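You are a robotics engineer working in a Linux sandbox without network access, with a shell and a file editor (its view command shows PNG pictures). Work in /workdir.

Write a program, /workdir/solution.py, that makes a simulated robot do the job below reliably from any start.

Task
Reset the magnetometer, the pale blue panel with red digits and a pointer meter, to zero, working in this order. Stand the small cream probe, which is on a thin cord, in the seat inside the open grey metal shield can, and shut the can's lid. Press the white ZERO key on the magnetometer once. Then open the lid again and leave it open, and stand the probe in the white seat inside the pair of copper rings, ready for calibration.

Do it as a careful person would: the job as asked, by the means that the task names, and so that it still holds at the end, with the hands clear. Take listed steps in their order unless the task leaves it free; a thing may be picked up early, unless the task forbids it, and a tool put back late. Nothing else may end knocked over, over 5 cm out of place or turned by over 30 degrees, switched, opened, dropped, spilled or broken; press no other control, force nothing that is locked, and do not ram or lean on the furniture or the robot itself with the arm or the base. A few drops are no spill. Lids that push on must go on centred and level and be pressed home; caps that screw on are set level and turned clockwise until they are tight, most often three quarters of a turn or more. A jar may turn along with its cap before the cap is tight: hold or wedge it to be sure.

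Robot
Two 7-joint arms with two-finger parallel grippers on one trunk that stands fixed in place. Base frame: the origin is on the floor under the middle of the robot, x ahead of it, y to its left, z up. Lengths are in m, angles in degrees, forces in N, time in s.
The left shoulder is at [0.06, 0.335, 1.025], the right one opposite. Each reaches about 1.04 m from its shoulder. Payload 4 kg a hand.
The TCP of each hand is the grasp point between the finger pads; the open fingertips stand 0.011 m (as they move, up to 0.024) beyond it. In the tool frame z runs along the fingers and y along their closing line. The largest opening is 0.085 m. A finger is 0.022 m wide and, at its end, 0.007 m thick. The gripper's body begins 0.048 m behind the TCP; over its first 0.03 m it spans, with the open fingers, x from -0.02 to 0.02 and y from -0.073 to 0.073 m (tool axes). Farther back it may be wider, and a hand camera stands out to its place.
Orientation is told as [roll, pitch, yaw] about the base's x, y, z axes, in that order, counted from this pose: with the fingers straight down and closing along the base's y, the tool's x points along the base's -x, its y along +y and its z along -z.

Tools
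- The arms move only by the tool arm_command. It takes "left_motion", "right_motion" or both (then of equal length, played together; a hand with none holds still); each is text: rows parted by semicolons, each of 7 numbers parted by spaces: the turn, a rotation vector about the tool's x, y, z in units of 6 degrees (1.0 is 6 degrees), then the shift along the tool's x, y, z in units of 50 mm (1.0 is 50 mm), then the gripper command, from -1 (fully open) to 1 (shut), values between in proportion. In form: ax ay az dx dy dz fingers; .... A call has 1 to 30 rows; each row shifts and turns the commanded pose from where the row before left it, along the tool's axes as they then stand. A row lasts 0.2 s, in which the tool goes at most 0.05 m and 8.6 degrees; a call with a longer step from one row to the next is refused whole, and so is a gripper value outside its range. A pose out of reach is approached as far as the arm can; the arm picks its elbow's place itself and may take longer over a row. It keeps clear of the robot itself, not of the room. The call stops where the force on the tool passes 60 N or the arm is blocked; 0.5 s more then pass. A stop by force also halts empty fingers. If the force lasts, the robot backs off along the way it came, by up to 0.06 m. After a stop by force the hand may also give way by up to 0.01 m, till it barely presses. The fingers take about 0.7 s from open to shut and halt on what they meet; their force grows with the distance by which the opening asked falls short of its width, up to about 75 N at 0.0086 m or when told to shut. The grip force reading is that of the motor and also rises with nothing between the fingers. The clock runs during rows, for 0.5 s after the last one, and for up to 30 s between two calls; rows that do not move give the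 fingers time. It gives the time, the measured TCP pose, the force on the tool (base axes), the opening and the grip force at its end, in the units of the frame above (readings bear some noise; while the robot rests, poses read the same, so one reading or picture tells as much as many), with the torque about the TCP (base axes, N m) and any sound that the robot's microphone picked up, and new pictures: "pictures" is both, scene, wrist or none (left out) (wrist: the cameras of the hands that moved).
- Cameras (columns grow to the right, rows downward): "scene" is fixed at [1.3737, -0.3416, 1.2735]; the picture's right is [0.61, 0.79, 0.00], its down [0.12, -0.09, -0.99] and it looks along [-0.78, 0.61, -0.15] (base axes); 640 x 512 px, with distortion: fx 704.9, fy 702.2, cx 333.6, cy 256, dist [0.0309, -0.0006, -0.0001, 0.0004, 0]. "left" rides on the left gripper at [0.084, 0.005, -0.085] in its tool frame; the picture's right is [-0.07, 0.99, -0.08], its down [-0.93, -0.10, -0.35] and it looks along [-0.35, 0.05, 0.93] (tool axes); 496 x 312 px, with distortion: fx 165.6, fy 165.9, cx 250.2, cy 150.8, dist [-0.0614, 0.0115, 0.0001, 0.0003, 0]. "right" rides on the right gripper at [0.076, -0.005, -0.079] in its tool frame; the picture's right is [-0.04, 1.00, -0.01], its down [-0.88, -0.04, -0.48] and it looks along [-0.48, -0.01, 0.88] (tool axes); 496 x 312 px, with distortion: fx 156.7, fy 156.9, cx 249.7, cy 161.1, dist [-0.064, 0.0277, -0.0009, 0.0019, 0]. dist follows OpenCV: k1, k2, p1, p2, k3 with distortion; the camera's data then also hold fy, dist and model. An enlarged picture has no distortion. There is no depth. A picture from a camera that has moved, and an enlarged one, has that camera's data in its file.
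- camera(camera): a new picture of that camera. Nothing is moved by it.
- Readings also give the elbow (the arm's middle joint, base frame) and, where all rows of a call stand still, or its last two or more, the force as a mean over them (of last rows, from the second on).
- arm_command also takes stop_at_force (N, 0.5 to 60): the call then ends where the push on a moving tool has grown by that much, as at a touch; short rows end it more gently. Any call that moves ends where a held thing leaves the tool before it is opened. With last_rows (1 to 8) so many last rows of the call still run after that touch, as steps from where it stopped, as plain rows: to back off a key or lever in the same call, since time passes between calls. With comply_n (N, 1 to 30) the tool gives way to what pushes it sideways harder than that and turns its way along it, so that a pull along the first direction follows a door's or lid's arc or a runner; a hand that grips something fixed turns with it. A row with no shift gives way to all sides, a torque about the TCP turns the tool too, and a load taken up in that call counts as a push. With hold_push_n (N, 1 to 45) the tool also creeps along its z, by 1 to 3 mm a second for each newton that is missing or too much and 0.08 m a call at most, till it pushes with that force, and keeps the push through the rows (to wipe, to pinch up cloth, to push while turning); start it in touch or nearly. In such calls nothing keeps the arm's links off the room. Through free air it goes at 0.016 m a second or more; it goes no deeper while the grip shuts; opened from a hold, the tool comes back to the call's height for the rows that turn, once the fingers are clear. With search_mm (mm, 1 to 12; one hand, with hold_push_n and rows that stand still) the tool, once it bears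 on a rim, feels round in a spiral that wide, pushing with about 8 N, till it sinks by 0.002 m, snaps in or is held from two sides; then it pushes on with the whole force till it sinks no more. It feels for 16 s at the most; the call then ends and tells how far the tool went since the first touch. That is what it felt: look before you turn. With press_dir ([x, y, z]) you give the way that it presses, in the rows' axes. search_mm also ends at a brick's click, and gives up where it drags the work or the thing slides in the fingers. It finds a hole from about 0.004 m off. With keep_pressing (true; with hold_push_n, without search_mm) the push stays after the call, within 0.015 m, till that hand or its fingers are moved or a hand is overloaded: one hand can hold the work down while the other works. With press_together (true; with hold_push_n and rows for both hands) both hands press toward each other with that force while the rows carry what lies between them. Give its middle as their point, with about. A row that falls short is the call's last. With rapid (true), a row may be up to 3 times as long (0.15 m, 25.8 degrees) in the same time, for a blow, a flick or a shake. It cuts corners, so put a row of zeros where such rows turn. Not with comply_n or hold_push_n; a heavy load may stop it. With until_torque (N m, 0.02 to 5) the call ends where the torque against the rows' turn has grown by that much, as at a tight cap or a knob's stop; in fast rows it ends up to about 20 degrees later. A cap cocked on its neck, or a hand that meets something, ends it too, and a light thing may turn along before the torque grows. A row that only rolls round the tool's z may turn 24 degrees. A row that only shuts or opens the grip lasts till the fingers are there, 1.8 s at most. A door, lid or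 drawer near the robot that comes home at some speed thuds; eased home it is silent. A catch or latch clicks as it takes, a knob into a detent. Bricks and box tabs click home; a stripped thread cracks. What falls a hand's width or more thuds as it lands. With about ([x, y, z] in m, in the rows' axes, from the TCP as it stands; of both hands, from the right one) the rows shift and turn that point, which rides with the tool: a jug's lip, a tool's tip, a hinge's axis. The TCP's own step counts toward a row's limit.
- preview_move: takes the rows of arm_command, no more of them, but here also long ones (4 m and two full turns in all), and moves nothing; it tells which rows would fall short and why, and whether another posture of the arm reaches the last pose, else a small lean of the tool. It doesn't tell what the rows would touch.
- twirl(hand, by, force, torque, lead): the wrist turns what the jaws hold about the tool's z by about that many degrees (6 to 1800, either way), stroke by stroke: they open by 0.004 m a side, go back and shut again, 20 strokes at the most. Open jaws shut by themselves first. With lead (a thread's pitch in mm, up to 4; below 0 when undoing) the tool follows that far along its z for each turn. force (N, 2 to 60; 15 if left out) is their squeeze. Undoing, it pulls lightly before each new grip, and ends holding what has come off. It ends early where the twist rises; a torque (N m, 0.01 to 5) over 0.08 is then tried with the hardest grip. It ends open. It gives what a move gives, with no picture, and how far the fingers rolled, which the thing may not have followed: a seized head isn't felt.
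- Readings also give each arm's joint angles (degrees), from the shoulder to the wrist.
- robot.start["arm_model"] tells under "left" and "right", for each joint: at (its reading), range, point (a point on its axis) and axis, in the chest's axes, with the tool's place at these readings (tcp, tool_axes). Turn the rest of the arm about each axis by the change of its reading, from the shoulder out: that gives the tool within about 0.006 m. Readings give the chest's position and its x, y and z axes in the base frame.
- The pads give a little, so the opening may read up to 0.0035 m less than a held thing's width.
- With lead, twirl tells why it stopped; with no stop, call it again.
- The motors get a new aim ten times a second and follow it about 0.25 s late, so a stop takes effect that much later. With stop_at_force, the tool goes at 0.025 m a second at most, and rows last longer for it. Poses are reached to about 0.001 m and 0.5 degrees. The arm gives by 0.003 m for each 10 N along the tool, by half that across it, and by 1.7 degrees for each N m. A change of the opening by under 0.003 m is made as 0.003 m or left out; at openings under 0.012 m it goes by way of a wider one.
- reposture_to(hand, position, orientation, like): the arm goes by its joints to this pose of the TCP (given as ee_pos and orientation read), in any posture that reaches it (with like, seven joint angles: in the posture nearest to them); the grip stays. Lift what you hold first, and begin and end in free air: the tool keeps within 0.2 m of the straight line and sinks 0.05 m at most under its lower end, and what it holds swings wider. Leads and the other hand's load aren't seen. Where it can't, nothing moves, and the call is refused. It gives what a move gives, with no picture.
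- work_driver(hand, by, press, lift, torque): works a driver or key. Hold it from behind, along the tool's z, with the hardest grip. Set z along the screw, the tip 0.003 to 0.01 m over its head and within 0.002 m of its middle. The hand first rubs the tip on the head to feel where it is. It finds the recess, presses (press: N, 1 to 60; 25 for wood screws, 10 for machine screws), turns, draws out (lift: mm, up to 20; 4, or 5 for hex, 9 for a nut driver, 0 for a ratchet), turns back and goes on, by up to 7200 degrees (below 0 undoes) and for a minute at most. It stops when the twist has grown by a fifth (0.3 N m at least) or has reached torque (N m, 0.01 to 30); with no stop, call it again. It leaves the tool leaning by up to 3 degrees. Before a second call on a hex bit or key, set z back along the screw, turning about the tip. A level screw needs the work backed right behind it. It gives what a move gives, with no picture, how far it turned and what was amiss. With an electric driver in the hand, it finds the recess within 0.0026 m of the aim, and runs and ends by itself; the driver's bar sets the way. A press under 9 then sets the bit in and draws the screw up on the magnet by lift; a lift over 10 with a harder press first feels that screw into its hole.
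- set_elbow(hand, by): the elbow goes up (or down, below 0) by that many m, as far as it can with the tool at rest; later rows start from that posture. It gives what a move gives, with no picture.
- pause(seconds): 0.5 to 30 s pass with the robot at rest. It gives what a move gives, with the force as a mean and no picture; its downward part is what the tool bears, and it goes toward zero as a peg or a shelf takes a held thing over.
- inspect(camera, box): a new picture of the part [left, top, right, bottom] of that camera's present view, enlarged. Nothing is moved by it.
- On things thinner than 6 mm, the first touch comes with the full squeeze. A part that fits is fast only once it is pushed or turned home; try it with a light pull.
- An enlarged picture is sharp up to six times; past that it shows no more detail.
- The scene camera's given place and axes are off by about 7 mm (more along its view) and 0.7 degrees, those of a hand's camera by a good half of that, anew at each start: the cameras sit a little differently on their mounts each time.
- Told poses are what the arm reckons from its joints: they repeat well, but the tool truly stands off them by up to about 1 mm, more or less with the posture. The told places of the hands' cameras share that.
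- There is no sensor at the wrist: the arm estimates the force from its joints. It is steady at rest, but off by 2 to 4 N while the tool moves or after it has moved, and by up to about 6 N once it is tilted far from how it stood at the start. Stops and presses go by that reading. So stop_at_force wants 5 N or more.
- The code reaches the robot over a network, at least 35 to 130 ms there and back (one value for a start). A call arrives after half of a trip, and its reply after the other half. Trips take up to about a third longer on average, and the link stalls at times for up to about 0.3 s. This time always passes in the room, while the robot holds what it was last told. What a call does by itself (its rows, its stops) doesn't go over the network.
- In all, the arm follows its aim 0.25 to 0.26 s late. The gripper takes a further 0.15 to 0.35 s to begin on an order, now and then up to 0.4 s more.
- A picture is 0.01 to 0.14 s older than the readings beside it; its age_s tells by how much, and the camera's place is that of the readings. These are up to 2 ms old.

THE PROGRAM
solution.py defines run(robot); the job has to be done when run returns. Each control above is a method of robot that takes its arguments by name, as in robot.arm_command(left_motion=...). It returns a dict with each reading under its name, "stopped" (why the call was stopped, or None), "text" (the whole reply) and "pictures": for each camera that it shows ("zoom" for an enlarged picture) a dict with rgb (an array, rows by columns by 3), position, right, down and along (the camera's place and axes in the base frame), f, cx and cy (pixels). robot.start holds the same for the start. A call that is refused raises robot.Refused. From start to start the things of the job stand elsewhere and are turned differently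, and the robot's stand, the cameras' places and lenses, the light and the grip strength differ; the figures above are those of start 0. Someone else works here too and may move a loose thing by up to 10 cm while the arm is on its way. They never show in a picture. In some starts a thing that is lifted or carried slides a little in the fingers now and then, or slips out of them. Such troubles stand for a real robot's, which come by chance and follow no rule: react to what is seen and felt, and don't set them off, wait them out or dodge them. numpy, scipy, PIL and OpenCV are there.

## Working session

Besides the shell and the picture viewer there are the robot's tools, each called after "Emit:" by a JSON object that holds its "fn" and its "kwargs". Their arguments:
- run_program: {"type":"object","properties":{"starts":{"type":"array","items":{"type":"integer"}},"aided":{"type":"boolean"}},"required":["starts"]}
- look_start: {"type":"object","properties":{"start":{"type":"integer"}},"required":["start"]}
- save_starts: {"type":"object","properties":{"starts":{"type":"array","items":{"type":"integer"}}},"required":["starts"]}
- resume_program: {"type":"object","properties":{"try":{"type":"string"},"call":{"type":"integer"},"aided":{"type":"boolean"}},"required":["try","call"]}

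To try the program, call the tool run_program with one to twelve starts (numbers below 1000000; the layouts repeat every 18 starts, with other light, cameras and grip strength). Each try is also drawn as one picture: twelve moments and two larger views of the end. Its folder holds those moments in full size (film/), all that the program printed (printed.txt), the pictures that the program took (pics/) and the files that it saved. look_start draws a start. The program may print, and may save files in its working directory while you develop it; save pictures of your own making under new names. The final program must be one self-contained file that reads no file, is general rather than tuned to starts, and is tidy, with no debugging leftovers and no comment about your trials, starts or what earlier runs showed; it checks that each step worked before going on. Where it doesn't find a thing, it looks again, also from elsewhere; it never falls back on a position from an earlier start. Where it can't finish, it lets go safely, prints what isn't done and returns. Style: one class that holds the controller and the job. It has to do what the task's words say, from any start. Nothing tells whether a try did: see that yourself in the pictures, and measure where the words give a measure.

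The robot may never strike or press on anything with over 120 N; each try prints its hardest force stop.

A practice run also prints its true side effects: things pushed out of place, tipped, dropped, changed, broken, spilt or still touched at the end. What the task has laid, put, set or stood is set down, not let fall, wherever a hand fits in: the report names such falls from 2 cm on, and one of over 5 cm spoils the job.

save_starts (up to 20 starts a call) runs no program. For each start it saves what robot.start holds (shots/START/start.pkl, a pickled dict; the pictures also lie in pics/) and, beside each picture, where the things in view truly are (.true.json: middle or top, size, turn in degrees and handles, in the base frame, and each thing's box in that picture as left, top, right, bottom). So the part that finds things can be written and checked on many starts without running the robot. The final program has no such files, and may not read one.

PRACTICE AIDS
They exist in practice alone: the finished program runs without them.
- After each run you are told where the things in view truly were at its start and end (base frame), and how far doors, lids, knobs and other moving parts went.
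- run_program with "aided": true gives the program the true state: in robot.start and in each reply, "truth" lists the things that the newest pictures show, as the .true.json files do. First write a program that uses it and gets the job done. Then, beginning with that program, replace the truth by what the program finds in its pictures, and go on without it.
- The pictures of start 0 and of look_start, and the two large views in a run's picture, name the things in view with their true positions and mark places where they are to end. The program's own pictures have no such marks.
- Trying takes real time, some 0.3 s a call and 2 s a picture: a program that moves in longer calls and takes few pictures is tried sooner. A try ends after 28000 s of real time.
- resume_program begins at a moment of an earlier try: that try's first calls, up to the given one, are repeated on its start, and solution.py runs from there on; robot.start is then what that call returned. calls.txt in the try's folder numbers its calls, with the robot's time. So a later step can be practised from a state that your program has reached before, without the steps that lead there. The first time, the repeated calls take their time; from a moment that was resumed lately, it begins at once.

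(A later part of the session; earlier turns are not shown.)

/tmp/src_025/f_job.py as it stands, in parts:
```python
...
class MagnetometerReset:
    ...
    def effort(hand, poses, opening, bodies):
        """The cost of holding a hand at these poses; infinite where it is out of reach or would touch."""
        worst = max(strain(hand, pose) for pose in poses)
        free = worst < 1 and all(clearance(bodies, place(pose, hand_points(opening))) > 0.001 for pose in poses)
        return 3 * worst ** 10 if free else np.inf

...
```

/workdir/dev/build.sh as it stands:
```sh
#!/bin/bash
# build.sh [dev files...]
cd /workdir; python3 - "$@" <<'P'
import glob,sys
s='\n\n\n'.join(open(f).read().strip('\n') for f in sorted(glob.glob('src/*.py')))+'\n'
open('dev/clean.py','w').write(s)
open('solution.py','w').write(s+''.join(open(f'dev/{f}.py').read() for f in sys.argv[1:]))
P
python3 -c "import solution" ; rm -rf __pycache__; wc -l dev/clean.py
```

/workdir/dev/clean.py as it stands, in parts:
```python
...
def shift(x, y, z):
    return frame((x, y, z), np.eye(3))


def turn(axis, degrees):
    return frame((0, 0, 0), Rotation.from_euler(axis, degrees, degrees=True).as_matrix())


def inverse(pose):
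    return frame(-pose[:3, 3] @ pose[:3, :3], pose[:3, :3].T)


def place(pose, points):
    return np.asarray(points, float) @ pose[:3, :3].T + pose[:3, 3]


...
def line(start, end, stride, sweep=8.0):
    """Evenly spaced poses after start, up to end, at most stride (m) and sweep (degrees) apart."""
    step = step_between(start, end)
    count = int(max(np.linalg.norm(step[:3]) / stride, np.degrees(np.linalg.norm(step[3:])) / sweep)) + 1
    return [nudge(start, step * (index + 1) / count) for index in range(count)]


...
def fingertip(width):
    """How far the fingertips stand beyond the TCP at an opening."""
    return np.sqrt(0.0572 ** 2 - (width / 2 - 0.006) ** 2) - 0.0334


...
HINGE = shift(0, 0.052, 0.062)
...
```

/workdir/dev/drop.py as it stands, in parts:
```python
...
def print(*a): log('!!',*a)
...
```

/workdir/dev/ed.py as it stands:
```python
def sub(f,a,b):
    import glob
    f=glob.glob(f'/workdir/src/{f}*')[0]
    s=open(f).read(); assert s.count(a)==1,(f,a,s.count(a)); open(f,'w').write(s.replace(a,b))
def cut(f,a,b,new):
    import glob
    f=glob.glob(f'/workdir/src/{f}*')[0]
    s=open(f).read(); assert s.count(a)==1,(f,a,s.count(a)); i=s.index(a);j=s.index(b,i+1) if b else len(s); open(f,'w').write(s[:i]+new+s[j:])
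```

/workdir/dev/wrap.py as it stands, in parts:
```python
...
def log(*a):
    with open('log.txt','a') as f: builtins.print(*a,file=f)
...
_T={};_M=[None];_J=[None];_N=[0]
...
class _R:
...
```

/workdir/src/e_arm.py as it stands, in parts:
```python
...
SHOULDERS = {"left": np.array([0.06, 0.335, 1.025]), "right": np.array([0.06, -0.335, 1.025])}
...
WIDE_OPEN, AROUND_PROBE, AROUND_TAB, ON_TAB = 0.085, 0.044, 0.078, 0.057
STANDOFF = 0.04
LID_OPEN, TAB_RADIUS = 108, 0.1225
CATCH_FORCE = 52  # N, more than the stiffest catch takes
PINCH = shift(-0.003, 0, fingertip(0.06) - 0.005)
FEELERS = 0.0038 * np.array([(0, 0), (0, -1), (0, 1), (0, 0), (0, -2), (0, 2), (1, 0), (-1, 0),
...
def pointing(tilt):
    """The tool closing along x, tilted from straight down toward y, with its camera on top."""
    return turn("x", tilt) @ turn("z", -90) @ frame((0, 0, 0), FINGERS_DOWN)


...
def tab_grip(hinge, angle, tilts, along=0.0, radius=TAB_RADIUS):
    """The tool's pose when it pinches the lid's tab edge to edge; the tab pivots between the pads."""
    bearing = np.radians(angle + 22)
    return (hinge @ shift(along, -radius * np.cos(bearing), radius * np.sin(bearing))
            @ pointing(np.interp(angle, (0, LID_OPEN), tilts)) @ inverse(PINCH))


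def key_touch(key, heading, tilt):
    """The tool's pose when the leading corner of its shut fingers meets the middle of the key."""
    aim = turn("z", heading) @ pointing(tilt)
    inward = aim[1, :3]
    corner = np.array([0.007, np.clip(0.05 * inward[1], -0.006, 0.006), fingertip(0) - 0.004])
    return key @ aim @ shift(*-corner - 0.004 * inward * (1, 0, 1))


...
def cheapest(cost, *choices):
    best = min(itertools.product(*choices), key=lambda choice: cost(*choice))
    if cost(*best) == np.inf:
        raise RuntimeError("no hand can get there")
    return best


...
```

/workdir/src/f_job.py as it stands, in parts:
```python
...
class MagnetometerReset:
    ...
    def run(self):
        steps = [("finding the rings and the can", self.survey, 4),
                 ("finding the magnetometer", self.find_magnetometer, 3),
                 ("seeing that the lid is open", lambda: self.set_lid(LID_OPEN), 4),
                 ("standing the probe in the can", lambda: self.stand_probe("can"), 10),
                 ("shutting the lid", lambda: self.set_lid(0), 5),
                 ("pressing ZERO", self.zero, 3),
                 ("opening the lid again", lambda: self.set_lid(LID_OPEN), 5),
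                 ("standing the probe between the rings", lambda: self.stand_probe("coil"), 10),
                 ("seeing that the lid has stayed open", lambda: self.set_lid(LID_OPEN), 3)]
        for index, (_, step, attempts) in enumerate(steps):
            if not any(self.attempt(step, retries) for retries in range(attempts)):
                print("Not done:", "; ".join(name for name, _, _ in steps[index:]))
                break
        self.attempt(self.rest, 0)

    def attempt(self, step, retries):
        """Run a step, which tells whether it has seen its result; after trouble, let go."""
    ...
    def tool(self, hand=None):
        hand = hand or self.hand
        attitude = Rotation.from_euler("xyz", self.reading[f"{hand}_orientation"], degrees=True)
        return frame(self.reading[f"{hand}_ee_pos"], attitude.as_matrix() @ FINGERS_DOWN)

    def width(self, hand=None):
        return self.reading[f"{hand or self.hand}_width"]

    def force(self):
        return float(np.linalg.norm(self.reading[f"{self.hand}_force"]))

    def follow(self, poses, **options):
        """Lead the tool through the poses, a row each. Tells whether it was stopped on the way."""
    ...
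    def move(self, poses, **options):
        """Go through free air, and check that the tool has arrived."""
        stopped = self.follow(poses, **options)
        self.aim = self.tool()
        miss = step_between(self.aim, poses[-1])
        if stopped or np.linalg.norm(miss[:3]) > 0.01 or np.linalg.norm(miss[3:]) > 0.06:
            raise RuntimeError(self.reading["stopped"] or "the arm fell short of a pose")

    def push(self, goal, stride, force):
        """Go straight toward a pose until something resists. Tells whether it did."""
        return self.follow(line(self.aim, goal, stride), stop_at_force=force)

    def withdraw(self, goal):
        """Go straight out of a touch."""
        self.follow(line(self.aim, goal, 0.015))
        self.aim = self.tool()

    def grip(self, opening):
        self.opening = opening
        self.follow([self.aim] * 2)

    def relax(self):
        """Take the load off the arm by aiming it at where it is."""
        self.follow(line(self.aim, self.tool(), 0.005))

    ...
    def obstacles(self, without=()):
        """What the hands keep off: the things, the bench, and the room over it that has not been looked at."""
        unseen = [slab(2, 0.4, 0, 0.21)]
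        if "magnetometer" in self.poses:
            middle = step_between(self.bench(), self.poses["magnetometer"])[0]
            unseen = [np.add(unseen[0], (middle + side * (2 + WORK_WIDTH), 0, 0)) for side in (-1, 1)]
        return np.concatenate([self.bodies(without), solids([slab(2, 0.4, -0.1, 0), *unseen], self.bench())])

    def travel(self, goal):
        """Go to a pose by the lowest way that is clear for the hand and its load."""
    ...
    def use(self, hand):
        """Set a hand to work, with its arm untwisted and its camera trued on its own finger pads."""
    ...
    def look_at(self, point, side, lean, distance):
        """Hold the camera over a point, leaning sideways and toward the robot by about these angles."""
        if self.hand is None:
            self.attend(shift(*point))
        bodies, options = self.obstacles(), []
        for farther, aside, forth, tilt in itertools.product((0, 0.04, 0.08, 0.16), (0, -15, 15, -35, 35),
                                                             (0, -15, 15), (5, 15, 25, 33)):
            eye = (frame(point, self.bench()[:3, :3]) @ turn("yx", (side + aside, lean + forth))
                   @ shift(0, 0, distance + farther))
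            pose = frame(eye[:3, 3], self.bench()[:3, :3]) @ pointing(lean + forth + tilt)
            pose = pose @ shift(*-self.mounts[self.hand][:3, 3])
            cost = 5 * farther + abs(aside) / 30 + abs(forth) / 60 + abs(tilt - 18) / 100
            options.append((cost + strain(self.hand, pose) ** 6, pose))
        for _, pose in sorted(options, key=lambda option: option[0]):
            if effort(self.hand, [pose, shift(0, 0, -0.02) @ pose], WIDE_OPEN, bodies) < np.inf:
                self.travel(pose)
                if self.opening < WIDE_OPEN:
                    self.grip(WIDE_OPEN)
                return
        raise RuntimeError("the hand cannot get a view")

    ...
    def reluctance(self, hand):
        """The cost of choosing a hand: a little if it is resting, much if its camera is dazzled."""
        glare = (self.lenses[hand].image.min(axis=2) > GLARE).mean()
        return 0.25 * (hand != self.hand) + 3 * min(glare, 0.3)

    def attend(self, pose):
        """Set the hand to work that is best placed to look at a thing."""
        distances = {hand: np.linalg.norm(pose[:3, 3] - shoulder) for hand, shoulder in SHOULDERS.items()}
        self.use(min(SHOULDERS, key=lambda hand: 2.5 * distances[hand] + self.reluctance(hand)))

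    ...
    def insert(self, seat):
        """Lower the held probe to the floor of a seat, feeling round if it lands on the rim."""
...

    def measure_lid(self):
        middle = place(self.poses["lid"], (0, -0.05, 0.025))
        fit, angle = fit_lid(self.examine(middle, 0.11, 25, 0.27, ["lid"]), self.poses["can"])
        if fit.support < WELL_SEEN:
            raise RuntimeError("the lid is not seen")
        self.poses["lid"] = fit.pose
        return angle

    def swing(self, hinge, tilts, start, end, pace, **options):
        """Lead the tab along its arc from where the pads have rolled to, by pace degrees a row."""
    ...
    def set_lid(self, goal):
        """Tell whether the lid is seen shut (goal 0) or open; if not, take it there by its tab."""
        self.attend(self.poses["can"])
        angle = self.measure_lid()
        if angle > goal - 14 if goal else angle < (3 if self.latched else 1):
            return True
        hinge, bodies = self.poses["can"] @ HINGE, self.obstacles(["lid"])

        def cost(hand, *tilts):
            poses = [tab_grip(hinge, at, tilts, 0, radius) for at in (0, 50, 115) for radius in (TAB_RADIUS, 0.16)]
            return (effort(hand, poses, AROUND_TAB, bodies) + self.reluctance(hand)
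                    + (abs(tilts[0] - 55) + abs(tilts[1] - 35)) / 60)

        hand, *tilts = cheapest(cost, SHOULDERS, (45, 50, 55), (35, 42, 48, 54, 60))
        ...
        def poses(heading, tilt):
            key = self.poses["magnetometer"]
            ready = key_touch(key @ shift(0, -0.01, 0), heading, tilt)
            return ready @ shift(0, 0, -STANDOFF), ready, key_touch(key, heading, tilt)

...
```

```bash
cd /workdir && grep -A110 '^08._LID' runs/034_start1015/log.txt | tail -n +13| cut -c1-200 | sed 's/q \[[^]]*\]//' | grep -v 'w85\|w0.0\|display\|w84' | head -60
```

```text
   #91 t136 r [ -0.5 -49.  158.5] F [-1  0  0] w60.2    21.3
   #92 t137 r [ -0.2 -65.8 135.6] F [ 3  1 -1] w60.2    8.2
   #93 t141 r [ -0.6 -71.9 123.6] F [1 8 9] w60.2    2.2
   #94 t142 r [ -0.5 -71.8 123.2] F [ 2  3 12] w60.2    2.3
   #95 t144 r [ -0.5 -71.8 121.8] F [ 4  9 16] w60.2    2.0
   #96 t145 r [ -0.5 -70.4 120.3] F [ 1  4 25] w60.2    1.8
   #97 t147 r [ -0.6 -69.5 118.3] F [ 7  6 33] w60.2    1.7
   #98 t148 r [ -0.5 -70.7 114. ] F [ 4 -2 40] w60.2    click -0.0
   #99 t150 r [ -0.5 -71.1 113.9] F [ 4  1 -5] w60.2    0.0
   #100 t153 r [  0.6 -71.2 113.7] F [-2 -1 -2] w78.7    -0.0
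   #101 t154 r [ -1.  -97.2 129.6] F [-2  1 -1] w78.7    -0.0
== attempt 0 False t 154.3
   #102 t156 r [ -56.7 -135.3  196.5] F [-1  0  0] w78.7    -0.0
106_LID [-1.4 50.1 60.9] [-2.2 -0.   0.3] sup 0.71 -0.0
== attempt 1 True t 159.7
cheapest ('right', 0, 48)
110_KEYS 2 [-46.5 214.3  69.8] [-0.  -0.   0.3] sup 0.90 moved [  1.8 -18.7  15.9]
cheapest ('right', 0, 48)
== attempt 0 True t 182.8
129_LID [-1.7 51.3 60.7] [-0.5 -0.   0.3] sup 0.82 -0.0
cheapest ('right', 50, 48)
   #130 t196 r [  64.7 -115.6  219.4] F [-1  0  0] w78.4    -0.0
   #131 t198 r [ -0.6 -97.6 129.6] F [-1  1 -2] w78.4    -0.0
   #132 t200 r [ -1.6 -70.1 118.3] F [-2  0 -2] w78.4    -0.0
   #133 t202 r [ -0.3 -70.3 118.2] F [ 2  3 -2] w60.2    0.0
   #134 t204 r [ -0.4 -69.2 119. ] F [  0 -20 -16] w60.2    0.1
   #135 t206 r [ -0.3 -52.8 146.8] F [-5 -3 -1] w60.2    15.6
   #136 t207 r [ -0.3 -52.7 146.5] F [-1 -1 -1] w60.2    15.6
   #137 t208 r [ -0.1 -31.9 166.8] F [-2  2 -5] w60.2    29.7
   #138 t210 r [ -0.2  -8.5 180.9] F [ 0  0 -4] w60.2    42.9
   #139 t211 r [ -0.2  17.7 189.1] F [-2 -1 -5] w60.2    56.2
   #140 t212 r [ -0.2  44.3 191.4] F [-2 -2 -5] w60.2    69.2
   #141 t214 r [ -0.3  70.  188.7] F [-4 -3 -3] w60.2    82.1
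   #142 t215 r [ -0.4  95.8 180.2] F [ 0 -4 -2] w60.2    95.4
   #143 t217 r [ -0.4 119.3 164.9] F [-1 -3 -2] w60.2    109.0
   #144 t217 r [ -0.4 118.5 165.5] F [-1 -1 -4] w60.2    108.5
   #145 t219 r [ -0.3 118.4 165.4] F [-2  0 -1] w78.1    108.2
   #146 t220 r [ -2.4 140.7 188.8] F [-1  0 -2] w78.1    108.2
== attempt 0 False t 220.4
   #147 t223 r [-57.2 -45.6 211.9] F [-2 -1  1] w78.1    108.2
151_LID [-1.2 52.3 60.6] [-106.2   -0.2    0.2] sup 0.75 108.2
== attempt 1 True t 226.6
plan ('right', 'quarter', 0.0, 'tcp', array([  0. , -19.3,  97.3]), 'tilt', 45.0, 'cost 0.17/44', '[-257.7  -33.4   23.9] [-0.  -0.  -0.5]') cpu 0.2
156_COIL 2 [-261.3  -31.4   25.3] [-0.  -0.   0.2] sup 0.80 moved [-3.7  2.   1.5]
157_COIL 1 [-263.6  -29.9   24.8] [-0.  -0.   0.2] sup 0.83 moved [-2.3  1.5 -0.6]
   #158 t237 r [-319.4  -88.4  167.5] F [-21   5   2] w46.4    108.2
   #159 t239 r [-318.6  -84.5  166.8] F [-3  1 -1] w44.8  row 8 (right hand): the arm was blocked (hand on something outside); the c  108.2
!! Trouble: stopped in row 8 (right hand): the arm was blocked (hand on something outside); the commanded pose is now the measured one
   #160 t240 r [-318.5  -84.4  166.8] F [-5  2 -2] w44.8    108.2
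   #161 t241 r [-308.9 -112.1  193.9] F [-1  1 -3] w44.8    108.2
   #162 t247 r [ 472.3 -315.5  294.7] F [-4  3  1] w44.8    108.2
   #163 t248 r [ 499.3 -323.   298.1] F [-3  2  0] w44.8    108.2
   #164 t251 r [ 498.7 -323.5  297.4] F [-3  1  0] w44.8    108.2
== attempt 0 None t 250.6
plan ('left', 'quarter', 0.0, 'tcp', array([  0. , -19.3,  97.3]), 'tilt', 45.0, 'cost 0.17/44', '[-261.3  -31.4   25.3] [-0.  -0.   0.2]') cpu 0.2
168_COIL 2 [-258.7  -31.7   23.8] [-0.  -0.  -0.4] sup 0.76 moved [ 2.7 -0.3 -1.5]
169_COIL 1 [-256.4  -31.6   27.2] [-0.  -0.  -0.4] sup 0.85 moved [2.2 0.1 3.4]
   #170 t260 l [-208.7 -134.   151.3] F [-1 -1 -1] w44.2    108.2
   #171 t263 l [ -0.9 -49.8 125. ] F [-1  1  0] w44.2    108.2
173_PROBE 2 [ 0.  -2.9 -0.2] [-0.2 -0.   0.6] sup 0.97 moved [ 1.4 -0.6 -0.3] centre [ 0.  -2.8 44.8] true centre [-0.1 -0.7 45. ] tilt 0
```

```bash
cd /workdir && python3 - <<'P'
import glob,re
import numpy as np
S=[];O=[]
for d in sorted(glob.glob('runs/0[1-3]*')):
    try:L=open(d+'/log.txt').read().split('\n')
    except: continue
    for l in L:
        m=re.match(r'(\d+)_LID \[(.*?)\] \[(.*?)\] sup ([\d.]+) (-?[\d.]+)',l)
        if m:
            a=-float(m[3].split()[0]);t=float(m[5])
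            (S if t<10 else O).append((round(a-t,1),float(m[4]),d[5:]+'/'+m[1]))
for X in S,O:
    e=np.array([x[0] for x in X]);print(len(e),e.mean(),e.std(),sorted(X)[:4],sorted(X)[-5:])
P
```

```text
97 0.8432989690721651 0.5968831788333417 [(-0.5, 0.65, '019_start38/094'), (-0.2, 0.61, '016_start38/090'), (-0.1, 0.47, '019_start39/199'), (0.0, 0.77, '016_start53/126')] [(2.2, 0.71, '034_start1015/106'), (2.2, 0.74, '033_start1015/151'), (2.5, 0.82, '015_start6/234'), (2.7, 0.81, '031_start249/118'), (3.0, 0.74, '016_start48/115')]
280 -1.2657142857142856 0.8249477410783086 [(-2.6, 0.76, '019_start43/024'), (-2.5, 0.72, '026_start237/147'), (-2.5, 0.73, '016_start41/024'), (-2.5, 0.81, '026_start232/019')] [(0.0, 0.76, '016_start46/019'), (0.0, 0.77, '026_start233/034'), (0.3, 0.7, '029_start242/019'), (0.3, 0.71, '029_start242/036'), (8.8, 0.65, '026_start235/141')]
```

View /workdir/runs/034_start1015/106_LID.jpg

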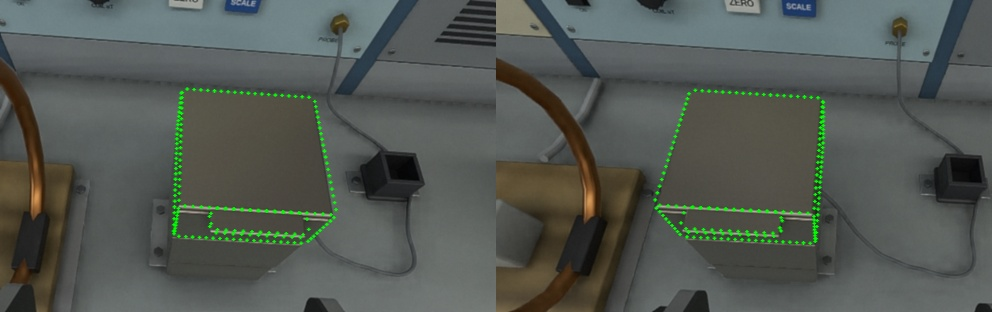

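```bash
cd /workdir && python3 - <<'P'
import sys; sys.path.insert(0,'dev')
from ed import *
sub('f','''    def measure_lid(self):
''','''    def measure_lid(self):
        """How far the lid is open, in degrees. Near shut, the click of its catch tells more than a picture."""
''')
sub('f','''        self.poses["lid"] = fit.pose
        return angle
''','''        self.latched = self.latched and angle < 7
        self.poses["lid"] = self.poses["can"] @ HINGE if self.latched else fit.pose
        return 0 if self.latched else angle
''')
sub('f','''        if angle > goal - 14 if goal else angle < (3 if self.latched else 1):
''','''        if angle > goal - 14 if goal else angle < 1.3:
''')
sub('f','''            if effort(self.hand, [pose, shift(0, 0, -0.02) @ pose], WIDE_OPEN, bodies) < np.inf:
''','''            if all(effort(self.hand, [pose, shift(0, 0, -0.02) @ pose], opening, bodies) < np.inf
                   for opening in (WIDE_OPEN, AROUND_PROBE, 0)):
''')
P
dev/build.sh wrap; sed -n '/def measure_lid/,/the ZERO key/p' src/f_job.py; cat dev/summ.py
```

```text
1341 dev/clean.py
    def measure_lid(self):
        """How far the lid is open, in degrees. Near shut, the click of its catch tells more than a picture."""
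        middle = place(self.poses["lid"], (0, -0.05, 0.025))
        fit, angle = fit_lid(self.examine(middle, 0.11, 25, 0.27, ["lid"]), self.poses["can"])
        if fit.support < WELL_SEEN:
            raise RuntimeError("the lid is not seen")
        self.latched = self.latched and angle < 7
        self.poses["lid"] = self.poses["can"] @ HINGE if self.latched else fit.pose
        return 0 if self.latched else angle

    def swing(self, hinge, tilts, start, end, pace, **options):
        """Lead the tab along its arc from where the pads have rolled to, by pace degrees a row."""
        along, *outward = (inverse(hinge) @ self.tool() @ PINCH)[:3, 3]
        stopped = self.follow([tab_grip(hinge, angle, tilts, along, np.hypot(*outward))
                               for angle in np.linspace(start, end, int(abs(end - start) / pace) + 2)[1:]], **options)
        if self.width() < ON_TAB + 0.001:
            raise RuntimeError("the lid's tab slipped out of the fingers")
        return not stopped

    def latch(self, hinge, tilts, angle):
        """Ease the lid home, then press harder and harder till its catch clicks. Tells whether it did."""
        clicks = self.clicks
        self.swing(hinge, tilts, angle, -2.5, 0.7, stop_at_force=20)
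        if self.clicks == clicks:
            self.grip(0)
        for _ in range(7):
            if self.clicks > clicks or self.force() > CATCH_FORCE:
                break
            self.push(shift(0, 0, -0.008) @ self.aim, 0.002, CATCH_FORCE + 5 - self.force())
        return self.clicks > clicks

    def unlatch(self, hinge, tilts, angle):
        """Pull harder and harder till the lid follows the hand, and give the angle that it has come to."""
        self.grip(0)
        for start, end in itertools.pairwise((angle, 12, 17, 22, 27)):
            if not self.swing(hinge, tilts, start, end, 1.5):
                break
            if np.linalg.norm(step_between(self.aim, self.tool())[:3]) < 0.009:
                return end
        raise RuntimeError("the lid's catch does not give")

    def set_lid(self, goal):
        """Tell whether the lid is seen shut (goal 0) or open; if not, take it there by its tab."""
        self.attend(self.poses["can"])
        angle = self.measure_lid()
        if angle > goal - 14 if goal else angle < 1.3:
            return True
        hinge, bodies = self.poses["can"] @ HINGE, self.obstacles(["lid"])

        def cost(hand, *tilts):
            poses = [tab_grip(hinge, at, tilts, 0, radius) for at in (0, 50, 115) for radius in (TAB_RADIUS, 0.16)]
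            return (effort(hand, poses, AROUND_TAB, bodies) + self.reluctance(hand)
                    + (abs(tilts[0] - 55) + abs(tilts[1] - 35)) / 60)

        hand, *tilts = cheapest(cost, SHOULDERS, (45, 50, 55), (35, 42, 48, 54, 60))
        measured_by = self.hand
        self.use(hand)
        if hand != measured_by:
            angle = self.measure_lid()
        hinge = self.poses["lid"] @ turn("x", angle)
        self.grip(AROUND_TAB)
        self.travel(tab_grip(hinge, angle, tilts, 0, TAB_RADIUS + 0.03))
        self.move(line(self.aim, tab_grip(hinge, angle, tilts), 0.005), stop_at_force=12)
        if angle < 8 < goal:
            angle = self.unlatch(hinge, tilts, angle)
        self.grip(ON_TAB)
        stages = np.linspace(angle, goal or min(angle, 8), int(abs(goal - angle) / 14) + 2)
        for start, end in zip(stages, stages[1:]):
            if not self.swing(hinge, tilts, start, end, 4):
                raise RuntimeError("something stops the lid")
        if not goal:
            self.latched = self.latch(hinge, tilts, stages[-1])
        self.poses["lid"] = hinge @ turn("x", -goal)
        self.relax()
        self.grip(AROUND_TAB)
        self.withdraw(tab_grip(hinge, goal, tilts, 0, TAB_RADIUS + 0.03))
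        return False

    # ------------------------------------------------------------ the ZERO key
import sys,re,glob
import numpy as np
for d in sys.argv[1:]:
    L=open(d+'/log.txt').read().splitlines();sup={};att=[];cl=[];F=(0,'');tr=[];st=[]
    for l in L:
        m=re.match(r'\d+_(\w+) (\d )?.*sup ([\d.]+)',l)
        if m: sup.setdefault(m[1]+(m[2] or '').strip(),[]).append(float(m[3]))
        if l.startswith('=='): att.append({'True':'T ','False':'f','None':'x'}[l.split()[3]])
        if l.startswith('!!'): tr.append(l[3:110])
        m=re.match(r'\s+#(\d+) .* F \[(.*?)\].*q \[.*?\](.*)',l)
        if m:
            f=np.linalg.norm(np.array(m[2].split(),float));F=max(F,(round(f),'#'+m[1]))
            for w in re.findall(r'click|thud|crack|\bsnap',m[3]): cl.append(w+'#'+m[1])
            if 'blocked' in m[3]: st.append('blocked#'+m[1])
    print(d[5:],''.join(att),'| F',*F,'|',*cl,*st,'|',' '.join('%s %.2f'%(k,min(v)) for k,v in sup.items()))
    for t in tr: print('     ',t)
```

```bash
cd /workdir && cat > dev/stiff.py <<'P'


class Stiff(Dev):
    def run(s):
        for step,n in [(s.survey,4),(s.find_magnetometer,3),(lambda:s.set_lid(0),1)]:
            any(s.attempt(step,r) for r in range(n))
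    def latch(s,hinge,tilts,angle):
        s.swing(hinge, tilts, angle, -2.5, 0.7, stop_at_force=20);s.grip(0);log('grip',s.reading[s.hand+'_grip_force'])
        for _ in range(7):
            if s.force()>CATCH_FORCE: break
            s.push(shift(0, 0, -0.008) @ s.aim, 0.002, CATCH_FORCE + 5 - s.force())
        return True
def run(robot):
    _T.clear();_N[0]=0
    _J[0]=Stiff(_R(robot));_J[0].run()
P
dev/build.sh wrap stiff
```

```text
1341 dev/clean.py
```

Emit:
{"fn": "run_program", "kwargs": {"starts": [46,6,237], "aided": true}}

```text
start 46: the program ran to its end; ended at 101 s after 59 calls; force stops 0; side effects: none; picture: runs/035_start46/film.png
truly, at the start (base frame, m): fluxgate probe middle [0.813, -0.159, 0.903], turned -83.0 degrees; shield can lid middle [0.808, 0.06, 1.003], turned to 107.8 degrees (shut 0.0, open 115.0); magnetometer zero key middle [0.918, 0.111, 0.97], slid to -0.0 (shut 0.0, open 0.002); calibration coil seat top [0.648, 0.295, 0.925], turned -83.0 degrees
truly, at the end (base frame, m): fluxgate probe middle [0.813, -0.159, 0.903], turned -83.0 degrees; shield can seat top [0.708, 0.04, 0.9], turned -83.0 degrees; shield can lid middle [0.705, 0.047, 0.996], turned to -0.0 degrees (shut 0.0, open 115.0); magnetometer zero key middle [0.918, 0.111, 0.97], slid to -0.0 (shut 0.0, open 0.002); calibration coil seat top [0.648, 0.295, 0.925], turned -83.0 degrees; magnetometer scale key middle [0.926, 0.051, 0.97], slid to -0.0 (shut 0.0, open 0.002); magnetometer coil dial middle [0.9, 0.199, 0.98], turned to -75.0 degrees (shut -75.0, open 75.0); radiation counter count key middle [0.926, 0.051, 1.181], slid to -0.0 (shut 0.0, open 0.002); radiation counter volts dial middle [0.903, 0.17, 1.191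], turned to -75.0 degrees (shut -75.0, open 75.0); magnetometer power switch middle [0.894, 0.289, 0.97], turned to 7.0 degrees (shut -7.0, open 7.0); probe cord middle [0.898, -0.205, 0.874]; radiation counter power switch middle [0.896, 0.279, 1.181], turned to -7.0 degrees (shut -7.0, open 7.0)
truly, parts that move: shield can lid turns from 0 (shut) to 115 (open) degrees: 107.8 at the start, -0 to 108.6 on the way, -0 at the end; magnetometer zero key slides from 0 (shut) to 2 (open) mm: -0 at the start, -0 to -0 on the way, -0 at the end; lead castle lid turns from 0 (shut) to 105 (open) degrees: -0 at the start, -0 to -0 on the way, -0 at the end; radiation counter count key slides from 0 (shut) to 2 (open) mm: -0 at the start, -0 to -0 on the way, -0 at the end; radiation counter volts dial turns from -75 (shut) to 75 (open) degrees: -75 at the start, -75 to -75 on the way, -75 at the end; magnetometer scale key slides from 0 (shut) to 2 (open) mm: -0 at the start, -0 to -0 on the way, -0 at the end; magnetometer coil dial turns from -75 (shut) to 75 (open) degrees: -75 at the start, -75 to -75 on the way, -75 at the end; radiation counter power switch turns from -7 (shut) to 7 (open) degrees: -7 at the start, -7 to -7 on the way, -7 at the end

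start 6: the program ran to its end; ended at 101 s after 60 calls; force stops 0; side effects: none; picture: runs/035_start6/film.png
truly, at the start (base frame, m): fluxgate probe middle [0.815, -0.2, 0.903], turned -87.0 degrees; shield can lid middle [0.829, 0.019, 0.997], turned to 115.0 degrees (shut 0.0, open 115.0); magnetometer zero key middle [0.938, 0.062, 0.97], slid to -0.0 (shut 0.0, open 0.002); calibration coil seat top [0.68, 0.264, 0.925], turned -87.0 degrees
truly, at the end (base frame, m): fluxgate probe middle [0.815, -0.2, 0.903], turned -87.0 degrees; shield can seat top [0.724, 0.006, 0.9], turned -87.0 degrees; shield can lid middle [0.721, 0.013, 0.996], turned to -0.0 degrees (shut 0.0, open 115.0); magnetometer zero key middle [0.938, 0.062, 0.97], slid to -0.0 (shut 0.0, open 0.002); calibration coil seat top [0.68, 0.264, 0.925], turned -87.0 degrees; magnetometer scale key middle [0.942, 0.002, 0.97], slid to -0.0 (shut 0.0, open 0.002); magnetometer coil dial middle [0.925, 0.152, 0.98], turned to -75.0 degrees (shut -75.0, open 75.0); radiation counter count key middle [0.942, 0.002, 1.181], slid to -0.0 (shut 0.0, open 0.002); radiation counter volts dial middle [0.927, 0.122, 1.191], turned to -75.0 degrees (shut -75.0, open 75.0); probe cord middle [0.872, -0.242, 0.875]; magnetometer power switch middle [0.926, 0.242, 0.97], turned to 7.0 degrees (shut -7.0, open 7.0); radiation counter power switch middle [0.927, 0.232, 1.181], turned to -7.0 degrees (shut -7.0, open 7.0)
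truly, parts that move: shield can lid turns from 0 (shut) to 115 (open) degrees: 115 at the start, -0 to 115 on the way, -0 at the end; magnetometer zero key slides from 0 (shut) to 2 (open) mm: -0 at the start, -0 to -0 on the way, -0 at the end; lead castle lid turns from 0 (shut) to 105 (open) degrees: -0 at the start, -0 to -0 on the way, -0 at the end; radiation counter count key slides from 0 (shut) to 2 (open) mm: -0 at the start, -0 to -0 on the way, -0 at the end; radiation counter volts dial turns from -75 (shut) to 75 (open) degrees: -75 at the start, -75 to -75 on the way, -75 at the end; magnetometer scale key slides from 0 (shut) to 2 (open) mm: -0 at the start, -0 to -0 on the way, -0 at the end; magnetometer coil dial turns from -75 (shut) to 75 (open) degrees: -75 at the start, -75 to -75 on the way, -75 at the end; radiation counter power switch turns from -7 (shut) to 7 (open) degrees: -7 at the start, -7 to -7 on the way, -7 at the end

start 237: the program ran to its end; ended at 108 s after 64 calls; force stops 0; side effects: none; picture: runs/035_start237/film.png
truly, at the start (base frame, m): fluxgate probe middle [0.751, -0.324, 0.906], turned -96.0 degrees; shield can lid middle [0.796, -0.111, 1.003], turned to 111.3 degrees (shut 0.0, open 115.0); magnetometer zero key middle [0.913, -0.084, 0.973], slid to -0.0 (shut 0.0, open 0.002); calibration coil seat top [0.689, 0.154, 0.928], turned -96.0 degrees
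truly, at the end (base frame, m): fluxgate probe middle [0.751, -0.324, 0.906], turned -96.0 degrees; shield can seat top [0.693, -0.107, 0.903], turned -96.0 degrees; shield can lid middle [0.691, -0.1, 0.999], turned to -0.0 degrees (shut 0.0, open 115.0); magnetometer zero key middle [0.913, -0.084, 0.973], slid to -0.0 (shut 0.0, open 0.002); calibration coil seat top [0.689, 0.154, 0.928], turned -96.0 degrees; magnetometer scale key middle [0.907, -0.144, 0.973], slid to -0.0 (shut 0.0, open 0.002); magnetometer coil dial middle [0.914, 0.006, 0.983], turned to -75.0 degrees (shut -75.0, open 75.0); radiation counter count key middle [0.907, -0.144, 1.184], slid to -0.0 (shut 0.0, open 0.002); radiation counter volts dial middle [0.911, -0.024, 1.194], turned to -75.0 degrees (shut -75.0, open 75.0); probe cord middle [0.778, -0.374, 0.877]; magnetometer power switch middle [0.929, 0.095, 0.973], turned to 7.0 degrees (shut -7.0, open 7.0); radiation counter power switch middle [0.928, 0.085, 1.184], turned to -7.0 degrees (shut -7.0, open 7.0)
truly, parts that move: shield can lid turns from 0 (shut) to 115 (open) degrees: 111.3 at the start, -0 to 111.6 on the way, -0 at the end; magnetometer zero key slides from 0 (shut) to 2 (open) mm: -0 at the start, -0 to -0 on the way, -0 at the end; lead castle lid turns from 0 (shut) to 105 (open) degrees: -0 at the start, -0 to -0 on the way, -0 at the end; radiation counter count key slides from 0 (shut) to 2 (open) mm: -0 at the start, -0 to -0 on the way, -0 at the end; radiation counter volts dial turns from -75 (shut) to 75 (open) degrees: -75 at the start, -75 to -75 on the way, -75 at the end; magnetometer scale key slides from 0 (shut) to 2 (open) mm: -0 at the start, -0 to -0 on the way, -0 at the end; magnetometer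 coil dial turns from -75 (shut) to 75 (open) degrees: -75 at the start, -75 to -75 on the way, -75 at the end; radiation counter power switch turns from -7 (shut) to 7 (open) degrees: -7 at the start, -7 to -7 on the way, -7 at the end
```

```bash
cd /workdir && for s in 46 6 237; do grep -B2 -A9 '^grip' runs/035_start$s/log.txt | cut -c1-200 | sed 's/q \[[^]]*\]//'; done
```

```text
   #48 t85 l [  1.1 -73.5 122.5] F [-5  5 11] w59.9    1.6
   #49 t87 l [  1.2 -74.1 120.8] F [-5  6 10] w59.9    0.8
grip 25.6
   #50 t88 l [  0.9 -74.9 119. ] F [-6  4 15] w59.9    click -0.0
   #51 t90 l [  1.  -74.6 117.6] F [-7  1 23] w59.9    -0.0
   #52 t91 l [  1.1 -74.3 109.9] F [-7  0 22] w59.9    -0.0
   #53 t93 l [  1.  -74.3 100.6] F [-6  1 21] w59.6    -0.0
   #54 t94 l [  2.4 -76.3  80.1] F [0 2 0] w3.0  row 2 (left hand): the held thing left the tool; the commanded pose is now  -0.0
   #55 t96 l [  2.3 -76.2  72. ] F [-1  2  0] w0.0    -0.0
   #56 t97 l [  2.5 -76.   64. ] F [-1  2  0] w0.0    -0.0
   #57 t98 l [  2.6 -75.9  64.4] F [-1  2  0] w0.0    -0.0
   #58 t100 l [  2.6 -76.   64.5] F [-1  2  0] w78.8    -0.0
   #49 t84 l [  0.6 -74.7 120.4] F [6 1 4] w60.1    1.7
   #50 t85 l [  0.4 -74.9 119.6] F [4 1 4] w60.1    1.7
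grip 19.8
   #51 t86 l [  0.2 -76.1 116.3] F [6 0 8] w60.1    click -0.0
   #52 t88 l [  0.2 -76.1 116. ] F [ 5 -4 18] w60.1    -0.0
   #53 t90 l [  0.4 -75.5 111.1] F [ 5 -5 20] w60.1    -0.0
   #54 t91 l [  0.5 -74.2 103.9] F [ 6 -3 21] w60.1    -0.0
   #55 t93 l [ -0.9 -76.8  74.7] F [ 4 -1 -4] w30.4  row 5 (left hand): the held thing left the tool; the commanded pose is now  -0.0
   #56 t95 l [  0.1 -77.3  67. ] F [ 5  1 -4] w0.0    -0.0
   #57 t96 l [  0.1 -78.1  59.4] F [ 5  0 -3] w0.0    -0.0
   #58 t97 l [  0.7 -79.   60.3] F [ 4 -1 -4] w0.0    -0.0
   #59 t99 l [  0.7 -78.9  60.4] F [ 4 -1 -4] w78.8    -0.0
   #53 t92 r [  0.2 -75.1 120.2] F [1 4 8] w60.1    0.9
   #54 t94 r [  0.3 -75.5 118.9] F [0 3 7] w60.1    click 0.2
grip 64.9
   #55 t95 r [  0.1 -75.  117.3] F [ 3  6 11] w60.1    -0.0
   #56 t97 r [  0.2 -74.3 116.4] F [ 4  3 20] w60.1    -0.0
   #57 t98 r [  0.4 -74.1 115.5] F [ 7  0 30] w60.1    -0.0
   #58 t100 r [  0.1 -73.8 114.8] F [ 6 -3 41] w60.1    -0.0
   #59 t101 r [  0.1 -73.8 114.3] F [ 8 -3 48] w60.1    -0.0
   #60 t103 r [  0.2 -73.2 111.6] F [ 3 -3  4] w60.1  row 4 (right hand): the arm was blocked (hand on something outside); the c  -0.0
   #61 t104 r [ -0.  -72.4 110.8] F [4 2 9] w60.1    -0.0
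   #62 t105 r [  0.  -72.  110.5] F [-1 -2  3] w60.1    -0.0
   #63 t107 r [ -0.1 -72.  110.4] F [ 1 -1 -1] w78.4    -0.0
```

```bash
cd /workdir && cat > solution.py <<'P'
def run(robot):
    r=robot.start
    def p(r): print(r['left_ee_pos'],r['left_force'],r['left_width'],r['left_grip_force'])
    p(r)
    p(robot.arm_command(left_motion="0 0 0 0 0 0 1;"*4+"0 0 0 0 0 0 1"))
    for g in (-0.34,-0.25,0,1):
        p(robot.arm_command(left_motion=";".join([f"0 0 0 0 0 0 {g}"]*2)))
        p(robot.arm_command(left_motion=";".join([f"0 0 0 0 0 0 {g}"]*2)))
P
```

```text
(no output)
```

Emit:
{"fn": "resume_program", "kwargs": {"try": "035_start46", "call": 50, "aided": true}}

```text
start 46: the program ran to its end; ended at 99 s after 9 calls; force stops 0; side effects: shield lid is still touched; picture: runs/036_start46/film.png
truly, at the start (base frame, m): fluxgate probe middle [0.813, -0.159, 0.903], turned -83.0 degrees; shield can lid middle [0.808, 0.06, 1.003], turned to 107.8 degrees (shut 0.0, open 115.0); magnetometer zero key middle [0.918, 0.111, 0.97], slid to -0.0 (shut 0.0, open 0.002); calibration coil seat top [0.648, 0.295, 0.925], turned -83.0 degrees
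truly, at the end (base frame, m): fluxgate probe middle [0.813, -0.159, 0.903], turned -83.0 degrees; shield can lid middle [0.705, 0.047, 0.996], turned to -0.0 degrees (shut 0.0, open 115.0); magnetometer zero key middle [0.918, 0.111, 0.97], slid to -0.0 (shut 0.0, open 0.002); calibration coil seat top [0.648, 0.295, 0.925], turned -83.0 degrees; magnetometer scale key middle [0.926, 0.051, 0.97], slid to -0.0 (shut 0.0, open 0.002); magnetometer coil dial middle [0.9, 0.199, 0.98], turned to -75.0 degrees (shut -75.0, open 75.0); radiation counter count key middle [0.926, 0.051, 1.181], slid to -0.0 (shut 0.0, open 0.002); radiation counter volts dial middle [0.903, 0.17, 1.191], turned to -75.0 degrees (shut -75.0, open 75.0); magnetometer power switch middle [0.894, 0.289, 0.97], turned to 7.0 degrees (shut -7.0, open 7.0); probe cord middle [0.898, -0.205, 0.874]; radiation counter power switch middle [0.896, 0.279, 1.181], turned to -7.0 degrees (shut -7.0, open 7.0)
truly, parts that move: shield can lid turns from 0 (shut) to 115 (open) degrees: 107.8 at the start, -0 to 108.6 on the way, -0 at the end; magnetometer zero key slides from 0 (shut) to 2 (open) mm: -0 at the start, -0 to -0 on the way, -0 at the end; lead castle lid turns from 0 (shut) to 105 (open) degrees: -0 at the start, -0 to -0 on the way, -0 at the end; radiation counter count key slides from 0 (shut) to 2 (open) mm: -0 at the start, -0 to -0 on the way, -0 at the end; radiation counter volts dial turns from -75 (shut) to 75 (open) degrees: -75 at the start, -75 to -75 on the way, -75 at the end; magnetometer scale key slides from 0 (shut) to 2 (open) mm: -0 at the start, -0 to -0 on the way, -0 at the end; magnetometer coil dial turns from -75 (shut) to 75 (open) degrees: -75 at the start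, -75 to -75 on the way, -75 at the end; radiation counter power switch turns from -7 (shut) to 7 (open) degrees: -7 at the start, -7 to -7 on the way, -7 at the end
[0.6337, 0.0305, 1.0191] [3.6, 6.6, 14.9] 0.0599 26.2
[0.6338, 0.0305, 1.0189] [2.4, 6.6, 16.2] 0.0599 25.8
[0.6338, 0.0305, 1.0188] [2.5, 4.5, 1.5] 0.0599 25.9
[0.6339, 0.0305, 1.0188] [3.1, 3.1, 0.6] 0.0599 25.5
[0.6339, 0.0305, 1.0188] [2.7, 3.8, 1.0] 0.0599 25.3
[0.6339, 0.0305, 1.0188] [2.3, 2.0, 1.9] 0.0599 25.8
[0.634, 0.0305, 1.0187] [2.5, 1.9, 1.8] 0.0599 25.0
[0.634, 0.0305, 1.0187] [3.2, 1.0, 1.2] 0.0599 25.5
[0.634, 0.0305, 1.0187] [2.5, 2.1, 1.7] 0.0599 25.2
[0.634, 0.0305, 1.0187] [2.7, 3.8, 0.7] 0.0599 26.0
```

```bash
cd /workdir && python3 - <<'P'
import sys; sys.path.insert(0,'dev')
from ed import *
sub('f','''    def force(self):
        return float(np.linalg.norm(self.reading[f"{self.hand}_force"]))

''','')
sub('e','''CATCH_FORCE = 52  # N, more than the stiffest catch takes
''','')
sub('e','''def key_touch(''','''def tab_touch(hinge, angle, tilt, lifting):
    """The tool's pose when the side of its shut fingers is under the tab's edge, or their tip on its top."""
    on_lid, on_tool = (((0, -0.117, 0.0435), (0.011, 0, fingertip(0) - 0.011)) if lifting
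                       else ((0, -0.107, 0.0485), (-0.01, 0, fingertip(0) - 0.001)))
    return hinge @ shift(*place(turn("x", -angle), on_lid)) @ pointing(tilt) @ inverse(shift(*on_tool))


def key_touch(''')
cut('f','''    def swing(self''','''    # ------------------------------------------------------------ the ZERO key''','''    def swing(self, hinge, tilts, start, end, pace, **options):
        """Lead the tab along its arc from where the pads have rolled to, by pace degrees a row."""
        along, *outward = (inverse(hinge) @ self.tool() @ PINCH)[:3, 3]
        stopped = self.follow([tab_grip(hinge, angle, tilts, along, np.hypot(*outward))
                               for angle in np.linspace(start, end, int(abs(end - start) / pace) + 2)[1:]], **options)
        if self.width() < ON_TAB + 0.001:
            raise RuntimeError("the lid's tab slipped out of the fingers")
        return not stopped

    def lead_lid(self, hinge, tilts, angle, goal):
        """Pinch the tab and lead the lid to an angle; ease it into its catch if that is light."""
        self.grip(AROUND_TAB)
        self.travel(tab_grip(hinge, angle, tilts, 0, TAB_RADIUS + 0.03))
        self.move(line(self.aim, tab_grip(hinge, angle, tilts), 0.005), stop_at_force=12)
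        self.grip(ON_TAB)
        stages = np.linspace(angle, max(goal, AJAR), int(abs(goal - angle) / 14) + 2)
        for start, end in itertools.pairwise(stages):
            if not self.swing(hinge, tilts, start, end, 4):
                raise RuntimeError("something stops the lid")
        if not goal:
            self.swing(hinge, tilts, AJAR, -2.5, 0.7, stop_at_force=20)
        self.poses["lid"] = hinge @ turn("x", -goal)
        self.relax()
        self.grip(AROUND_TAB)
        self.withdraw(tab_grip(hinge, goal, tilts, 0, TAB_RADIUS + 0.03))

    def work_catch(self, hinge, tilt, angle, lifting):
        """With shut fingers, lift or press the tab harder and harder till the lid comes up or clicks home."""
        ready = tab_touch(hinge, angle + (-3 if lifting else 4), tilt, lifting)
        onward = shift(*hinge[:3, :3] @ ((0, 0.003, 0.008) if lifting else (0, 0, -0.008)))
        self.grip(0)
        self.travel(ready @ shift(0, 0, -STANDOFF))
        self.move(line(self.aim, ready, 0.005), stop_at_force=12)
        clicks = self.clicks
        for _ in range(8):
            stopped = self.follow(line(self.aim, onward @ self.aim, 0.003))
            if stopped or (self.tool()[2, 3] > ready[2, 3] + 0.026 if lifting else self.clicks > clicks):
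                break
        self.relax()
        self.withdraw(self.aim @ shift(0, 0, -STANDOFF))

    def set_lid(self, goal):
        """Tell whether the lid is seen shut (goal 0) or open; if not, make one move toward that."""
        self.attend(self.poses["can"])
        angle = self.measure_lid()
        if angle > goal - 14 if goal else angle < 1.3:
            return True
        hinge, bodies = self.poses["can"] @ HINGE, self.obstacles(["lid"])

        def cost(hand, *tilts):
            poses = [tab_grip(hinge, at, tilts, 0, radius) for at in (0, 50, 115) for radius in (TAB_RADIUS, 0.16)]
            return (effort(hand, poses, AROUND_TAB, bodies) + self.reluctance(hand)
                    + (abs(tilts[0] - 55) + abs(tilts[1] - 35)) / 60)

        hand, *tilts = cheapest(cost, SHOULDERS, (45, 50, 55), (35, 42, 48, 54, 60))
        measured_by = self.hand
        self.use(hand)
        if hand != measured_by:
            angle = self.measure_lid()
        hinge, clicks = self.poses["lid"] @ turn("x", angle), self.clicks
        if angle < AJAR and not (goal and self.retries % 2):
            self.work_catch(hinge, tilts[0], angle, goal > 0)
        else:
            self.lead_lid(hinge, tilts, angle, goal)
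        self.latched = not goal and self.clicks > clicks
        return False

''')
sub('e','''LID_OPEN, TAB_RADIUS = 108, 0.1225
''','''LID_OPEN, AJAR, TAB_RADIUS = 108, 8, 0.1225
''')
sub('f','self.latched and angle < 7','self.latched and angle < AJAR')
sub('f','''lambda: self.set_lid(LID_OPEN), 5)''','''lambda: self.set_lid(LID_OPEN), 8)''')
sub('f','''lambda: self.set_lid(0), 5)''','''lambda: self.set_lid(0), 6)''')
P
cat > dev/stiff.py <<'P'


class Stiff(Dev):
    def run(s):
        for step,n in [(s.survey,4),(s.find_magnetometer,3),(lambda:s.set_lid(0),4),(lambda:s.set_lid(LID_OPEN),5)]:
            any(s.attempt(step,r) for r in range(n))
def run(robot):
    _T.clear();_N[0]=0
    _J[0]=Stiff(_R(robot));_J[0].run()
P
dev/build.sh wrap stiff
```

```text
1343 dev/clean.py
```

Emit:
{"fn": "run_program", "kwargs": {"starts": [1015,46], "aided": true}}

```text
start 1015: the program ran to its end; ended at 173 s after 115 calls; force stops 0; side effects: none; picture: runs/037_start1015/film.png
truly, at the start (base frame, m): fluxgate probe middle [0.75, -0.341, 0.901], turned -94.0 degrees; shield can lid middle [0.786, -0.125, 0.998], turned to 111.0 degrees (shut 0.0, open 115.0); magnetometer zero key middle [0.902, -0.095, 0.968], slid to -0.0 (shut 0.0, open 0.002); calibration coil seat top [0.669, 0.135, 0.923], turned -94.0 degrees
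truly, at the end (base frame, m): fluxgate probe middle [0.75, -0.341, 0.901], turned -94.0 degrees; shield can seat top [0.683, -0.126, 0.898], turned -94.0 degrees; shield can lid middle [0.785, -0.125, 1.0], turned to 108.8 degrees (shut 0.0, open 115.0); magnetometer zero key middle [0.902, -0.095, 0.968], slid to -0.0 (shut 0.0, open 0.002); calibration coil seat top [0.669, 0.135, 0.923], turned -94.0 degrees; radiation counter count key middle [0.899, -0.155, 1.179], slid to -0.0 (shut 0.0, open 0.002); radiation counter volts dial middle [0.898, -0.034, 1.189], turned to -75.0 degrees (shut -75.0, open 75.0); magnetometer scale key middle [0.899, -0.155, 0.968], slid to -0.0 (shut 0.0, open 0.002); magnetometer coil dial middle [0.9, -0.004, 0.978], turned to -75.0 degrees (shut -75.0, open 75.0); probe cord middle [0.787, -0.39, 0.873]; radiation counter power switch middle [0.91, 0.075, 1.179], turned to -7.0 degrees (shut -7.0, open 7.0); magnetometer power switch middle [0.911, 0.085, 0.967], turned to 7.0 degrees (shut -7.0, open 7.0)
truly, parts that move: shield can lid turns from 0 (shut) to 115 (open) degrees: 111 at the start, -0 to 111.5 on the way, 108.8 at the end; magnetometer zero key slides from 0 (shut) to 2 (open) mm: -0 at the start, -0 to -0 on the way, -0 at the end; lead castle lid turns from 0 (shut) to 105 (open) degrees: -0 at the start, -0 to -0 on the way, -0 at the end; radiation counter count key slides from 0 (shut) to 2 (open) mm: -0 at the start, -0 to -0 on the way, -0 at the end; radiation counter volts dial turns from -75 (shut) to 75 (open) degrees: -75 at the start, -75 to -75 on the way, -75 at the end; magnetometer scale key slides from 0 (shut) to 2 (open) mm: -0 at the start, -0 to -0 on the way, -0 at the end; magnetometer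 coil dial turns from -75 (shut) to 75 (open) degrees: -75 at the start, -75 to -75 on the way, -75 at the end; radiation counter power switch turns from -7 (shut) to 7 (open) degrees: -7 at the start, -7 to -7 on the way, -7 at the end

start 46: the program ran to its end; ended at 164 s after 106 calls; force stops 0; side effects: none; picture: runs/037_start46/film.png
truly, at the start (base frame, m): fluxgate probe middle [0.813, -0.159, 0.903], turned -83.0 degrees; shield can lid middle [0.808, 0.06, 1.003], turned to 107.8 degrees (shut 0.0, open 115.0); magnetometer zero key middle [0.918, 0.111, 0.97], slid to -0.0 (shut 0.0, open 0.002); calibration coil seat top [0.648, 0.295, 0.925], turned -83.0 degrees
truly, at the end (base frame, m): fluxgate probe middle [0.813, -0.159, 0.903], turned -83.0 degrees; shield can seat top [0.708, 0.04, 0.9], turned -83.0 degrees; shield can lid middle [0.808, 0.06, 1.003], turned to 107.8 degrees (shut 0.0, open 115.0); magnetometer zero key middle [0.918, 0.111, 0.97], slid to -0.0 (shut 0.0, open 0.002); calibration coil seat top [0.648, 0.295, 0.925], turned -83.0 degrees; radiation counter volts dial middle [0.903, 0.17, 1.191], turned to -75.0 degrees (shut -75.0, open 75.0); radiation counter count key middle [0.926, 0.051, 1.181], slid to -0.0 (shut 0.0, open 0.002); radiation counter power switch middle [0.896, 0.279, 1.181], turned to -7.0 degrees (shut -7.0, open 7.0); magnetometer coil dial middle [0.9, 0.199, 0.98], turned to -75.0 degrees (shut -75.0, open 75.0); magnetometer scale key middle [0.926, 0.051, 0.97], slid to -0.0 (shut 0.0, open 0.002); magnetometer power switch middle [0.894, 0.289, 0.97], turned to 7.0 degrees (shut -7.0, open 7.0); ionosonde power switch middle [0.875, 0.448, 0.948], turned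 to -7.0 degrees (shut -7.0, open 7.0); probe cord middle [0.898, -0.205, 0.874]
truly, parts that move: shield can lid turns from 0 (shut) to 115 (open) degrees: 107.8 at the start, -0 to 108.2 on the way, 107.8 at the end; magnetometer zero key slides from 0 (shut) to 2 (open) mm: -0 at the start, -0 to -0 on the way, -0 at the end; lead castle lid turns from 0 (shut) to 105 (open) degrees: -0 at the start, -0 to -0 on the way, -0 at the end; radiation counter count key slides from 0 (shut) to 2 (open) mm: -0 at the start, -0 to -0 on the way, -0 at the end; radiation counter volts dial turns from -75 (shut) to 75 (open) degrees: -75 at the start, -75 to -75 on the way, -75 at the end; magnetometer scale key slides from 0 (shut) to 2 (open) mm: -0 at the start, -0 to -0 on the way, -0 at the end; magnetometer coil dial turns from -75 (shut) to 75 (open) degrees: -75 at the start, -75 to -75 on the way, -75 at the end; radiation counter power switch turns from -7 (shut) to 7 (open) degrees: -7 at the start, -7 to -7 on the way, -7 at the end
```

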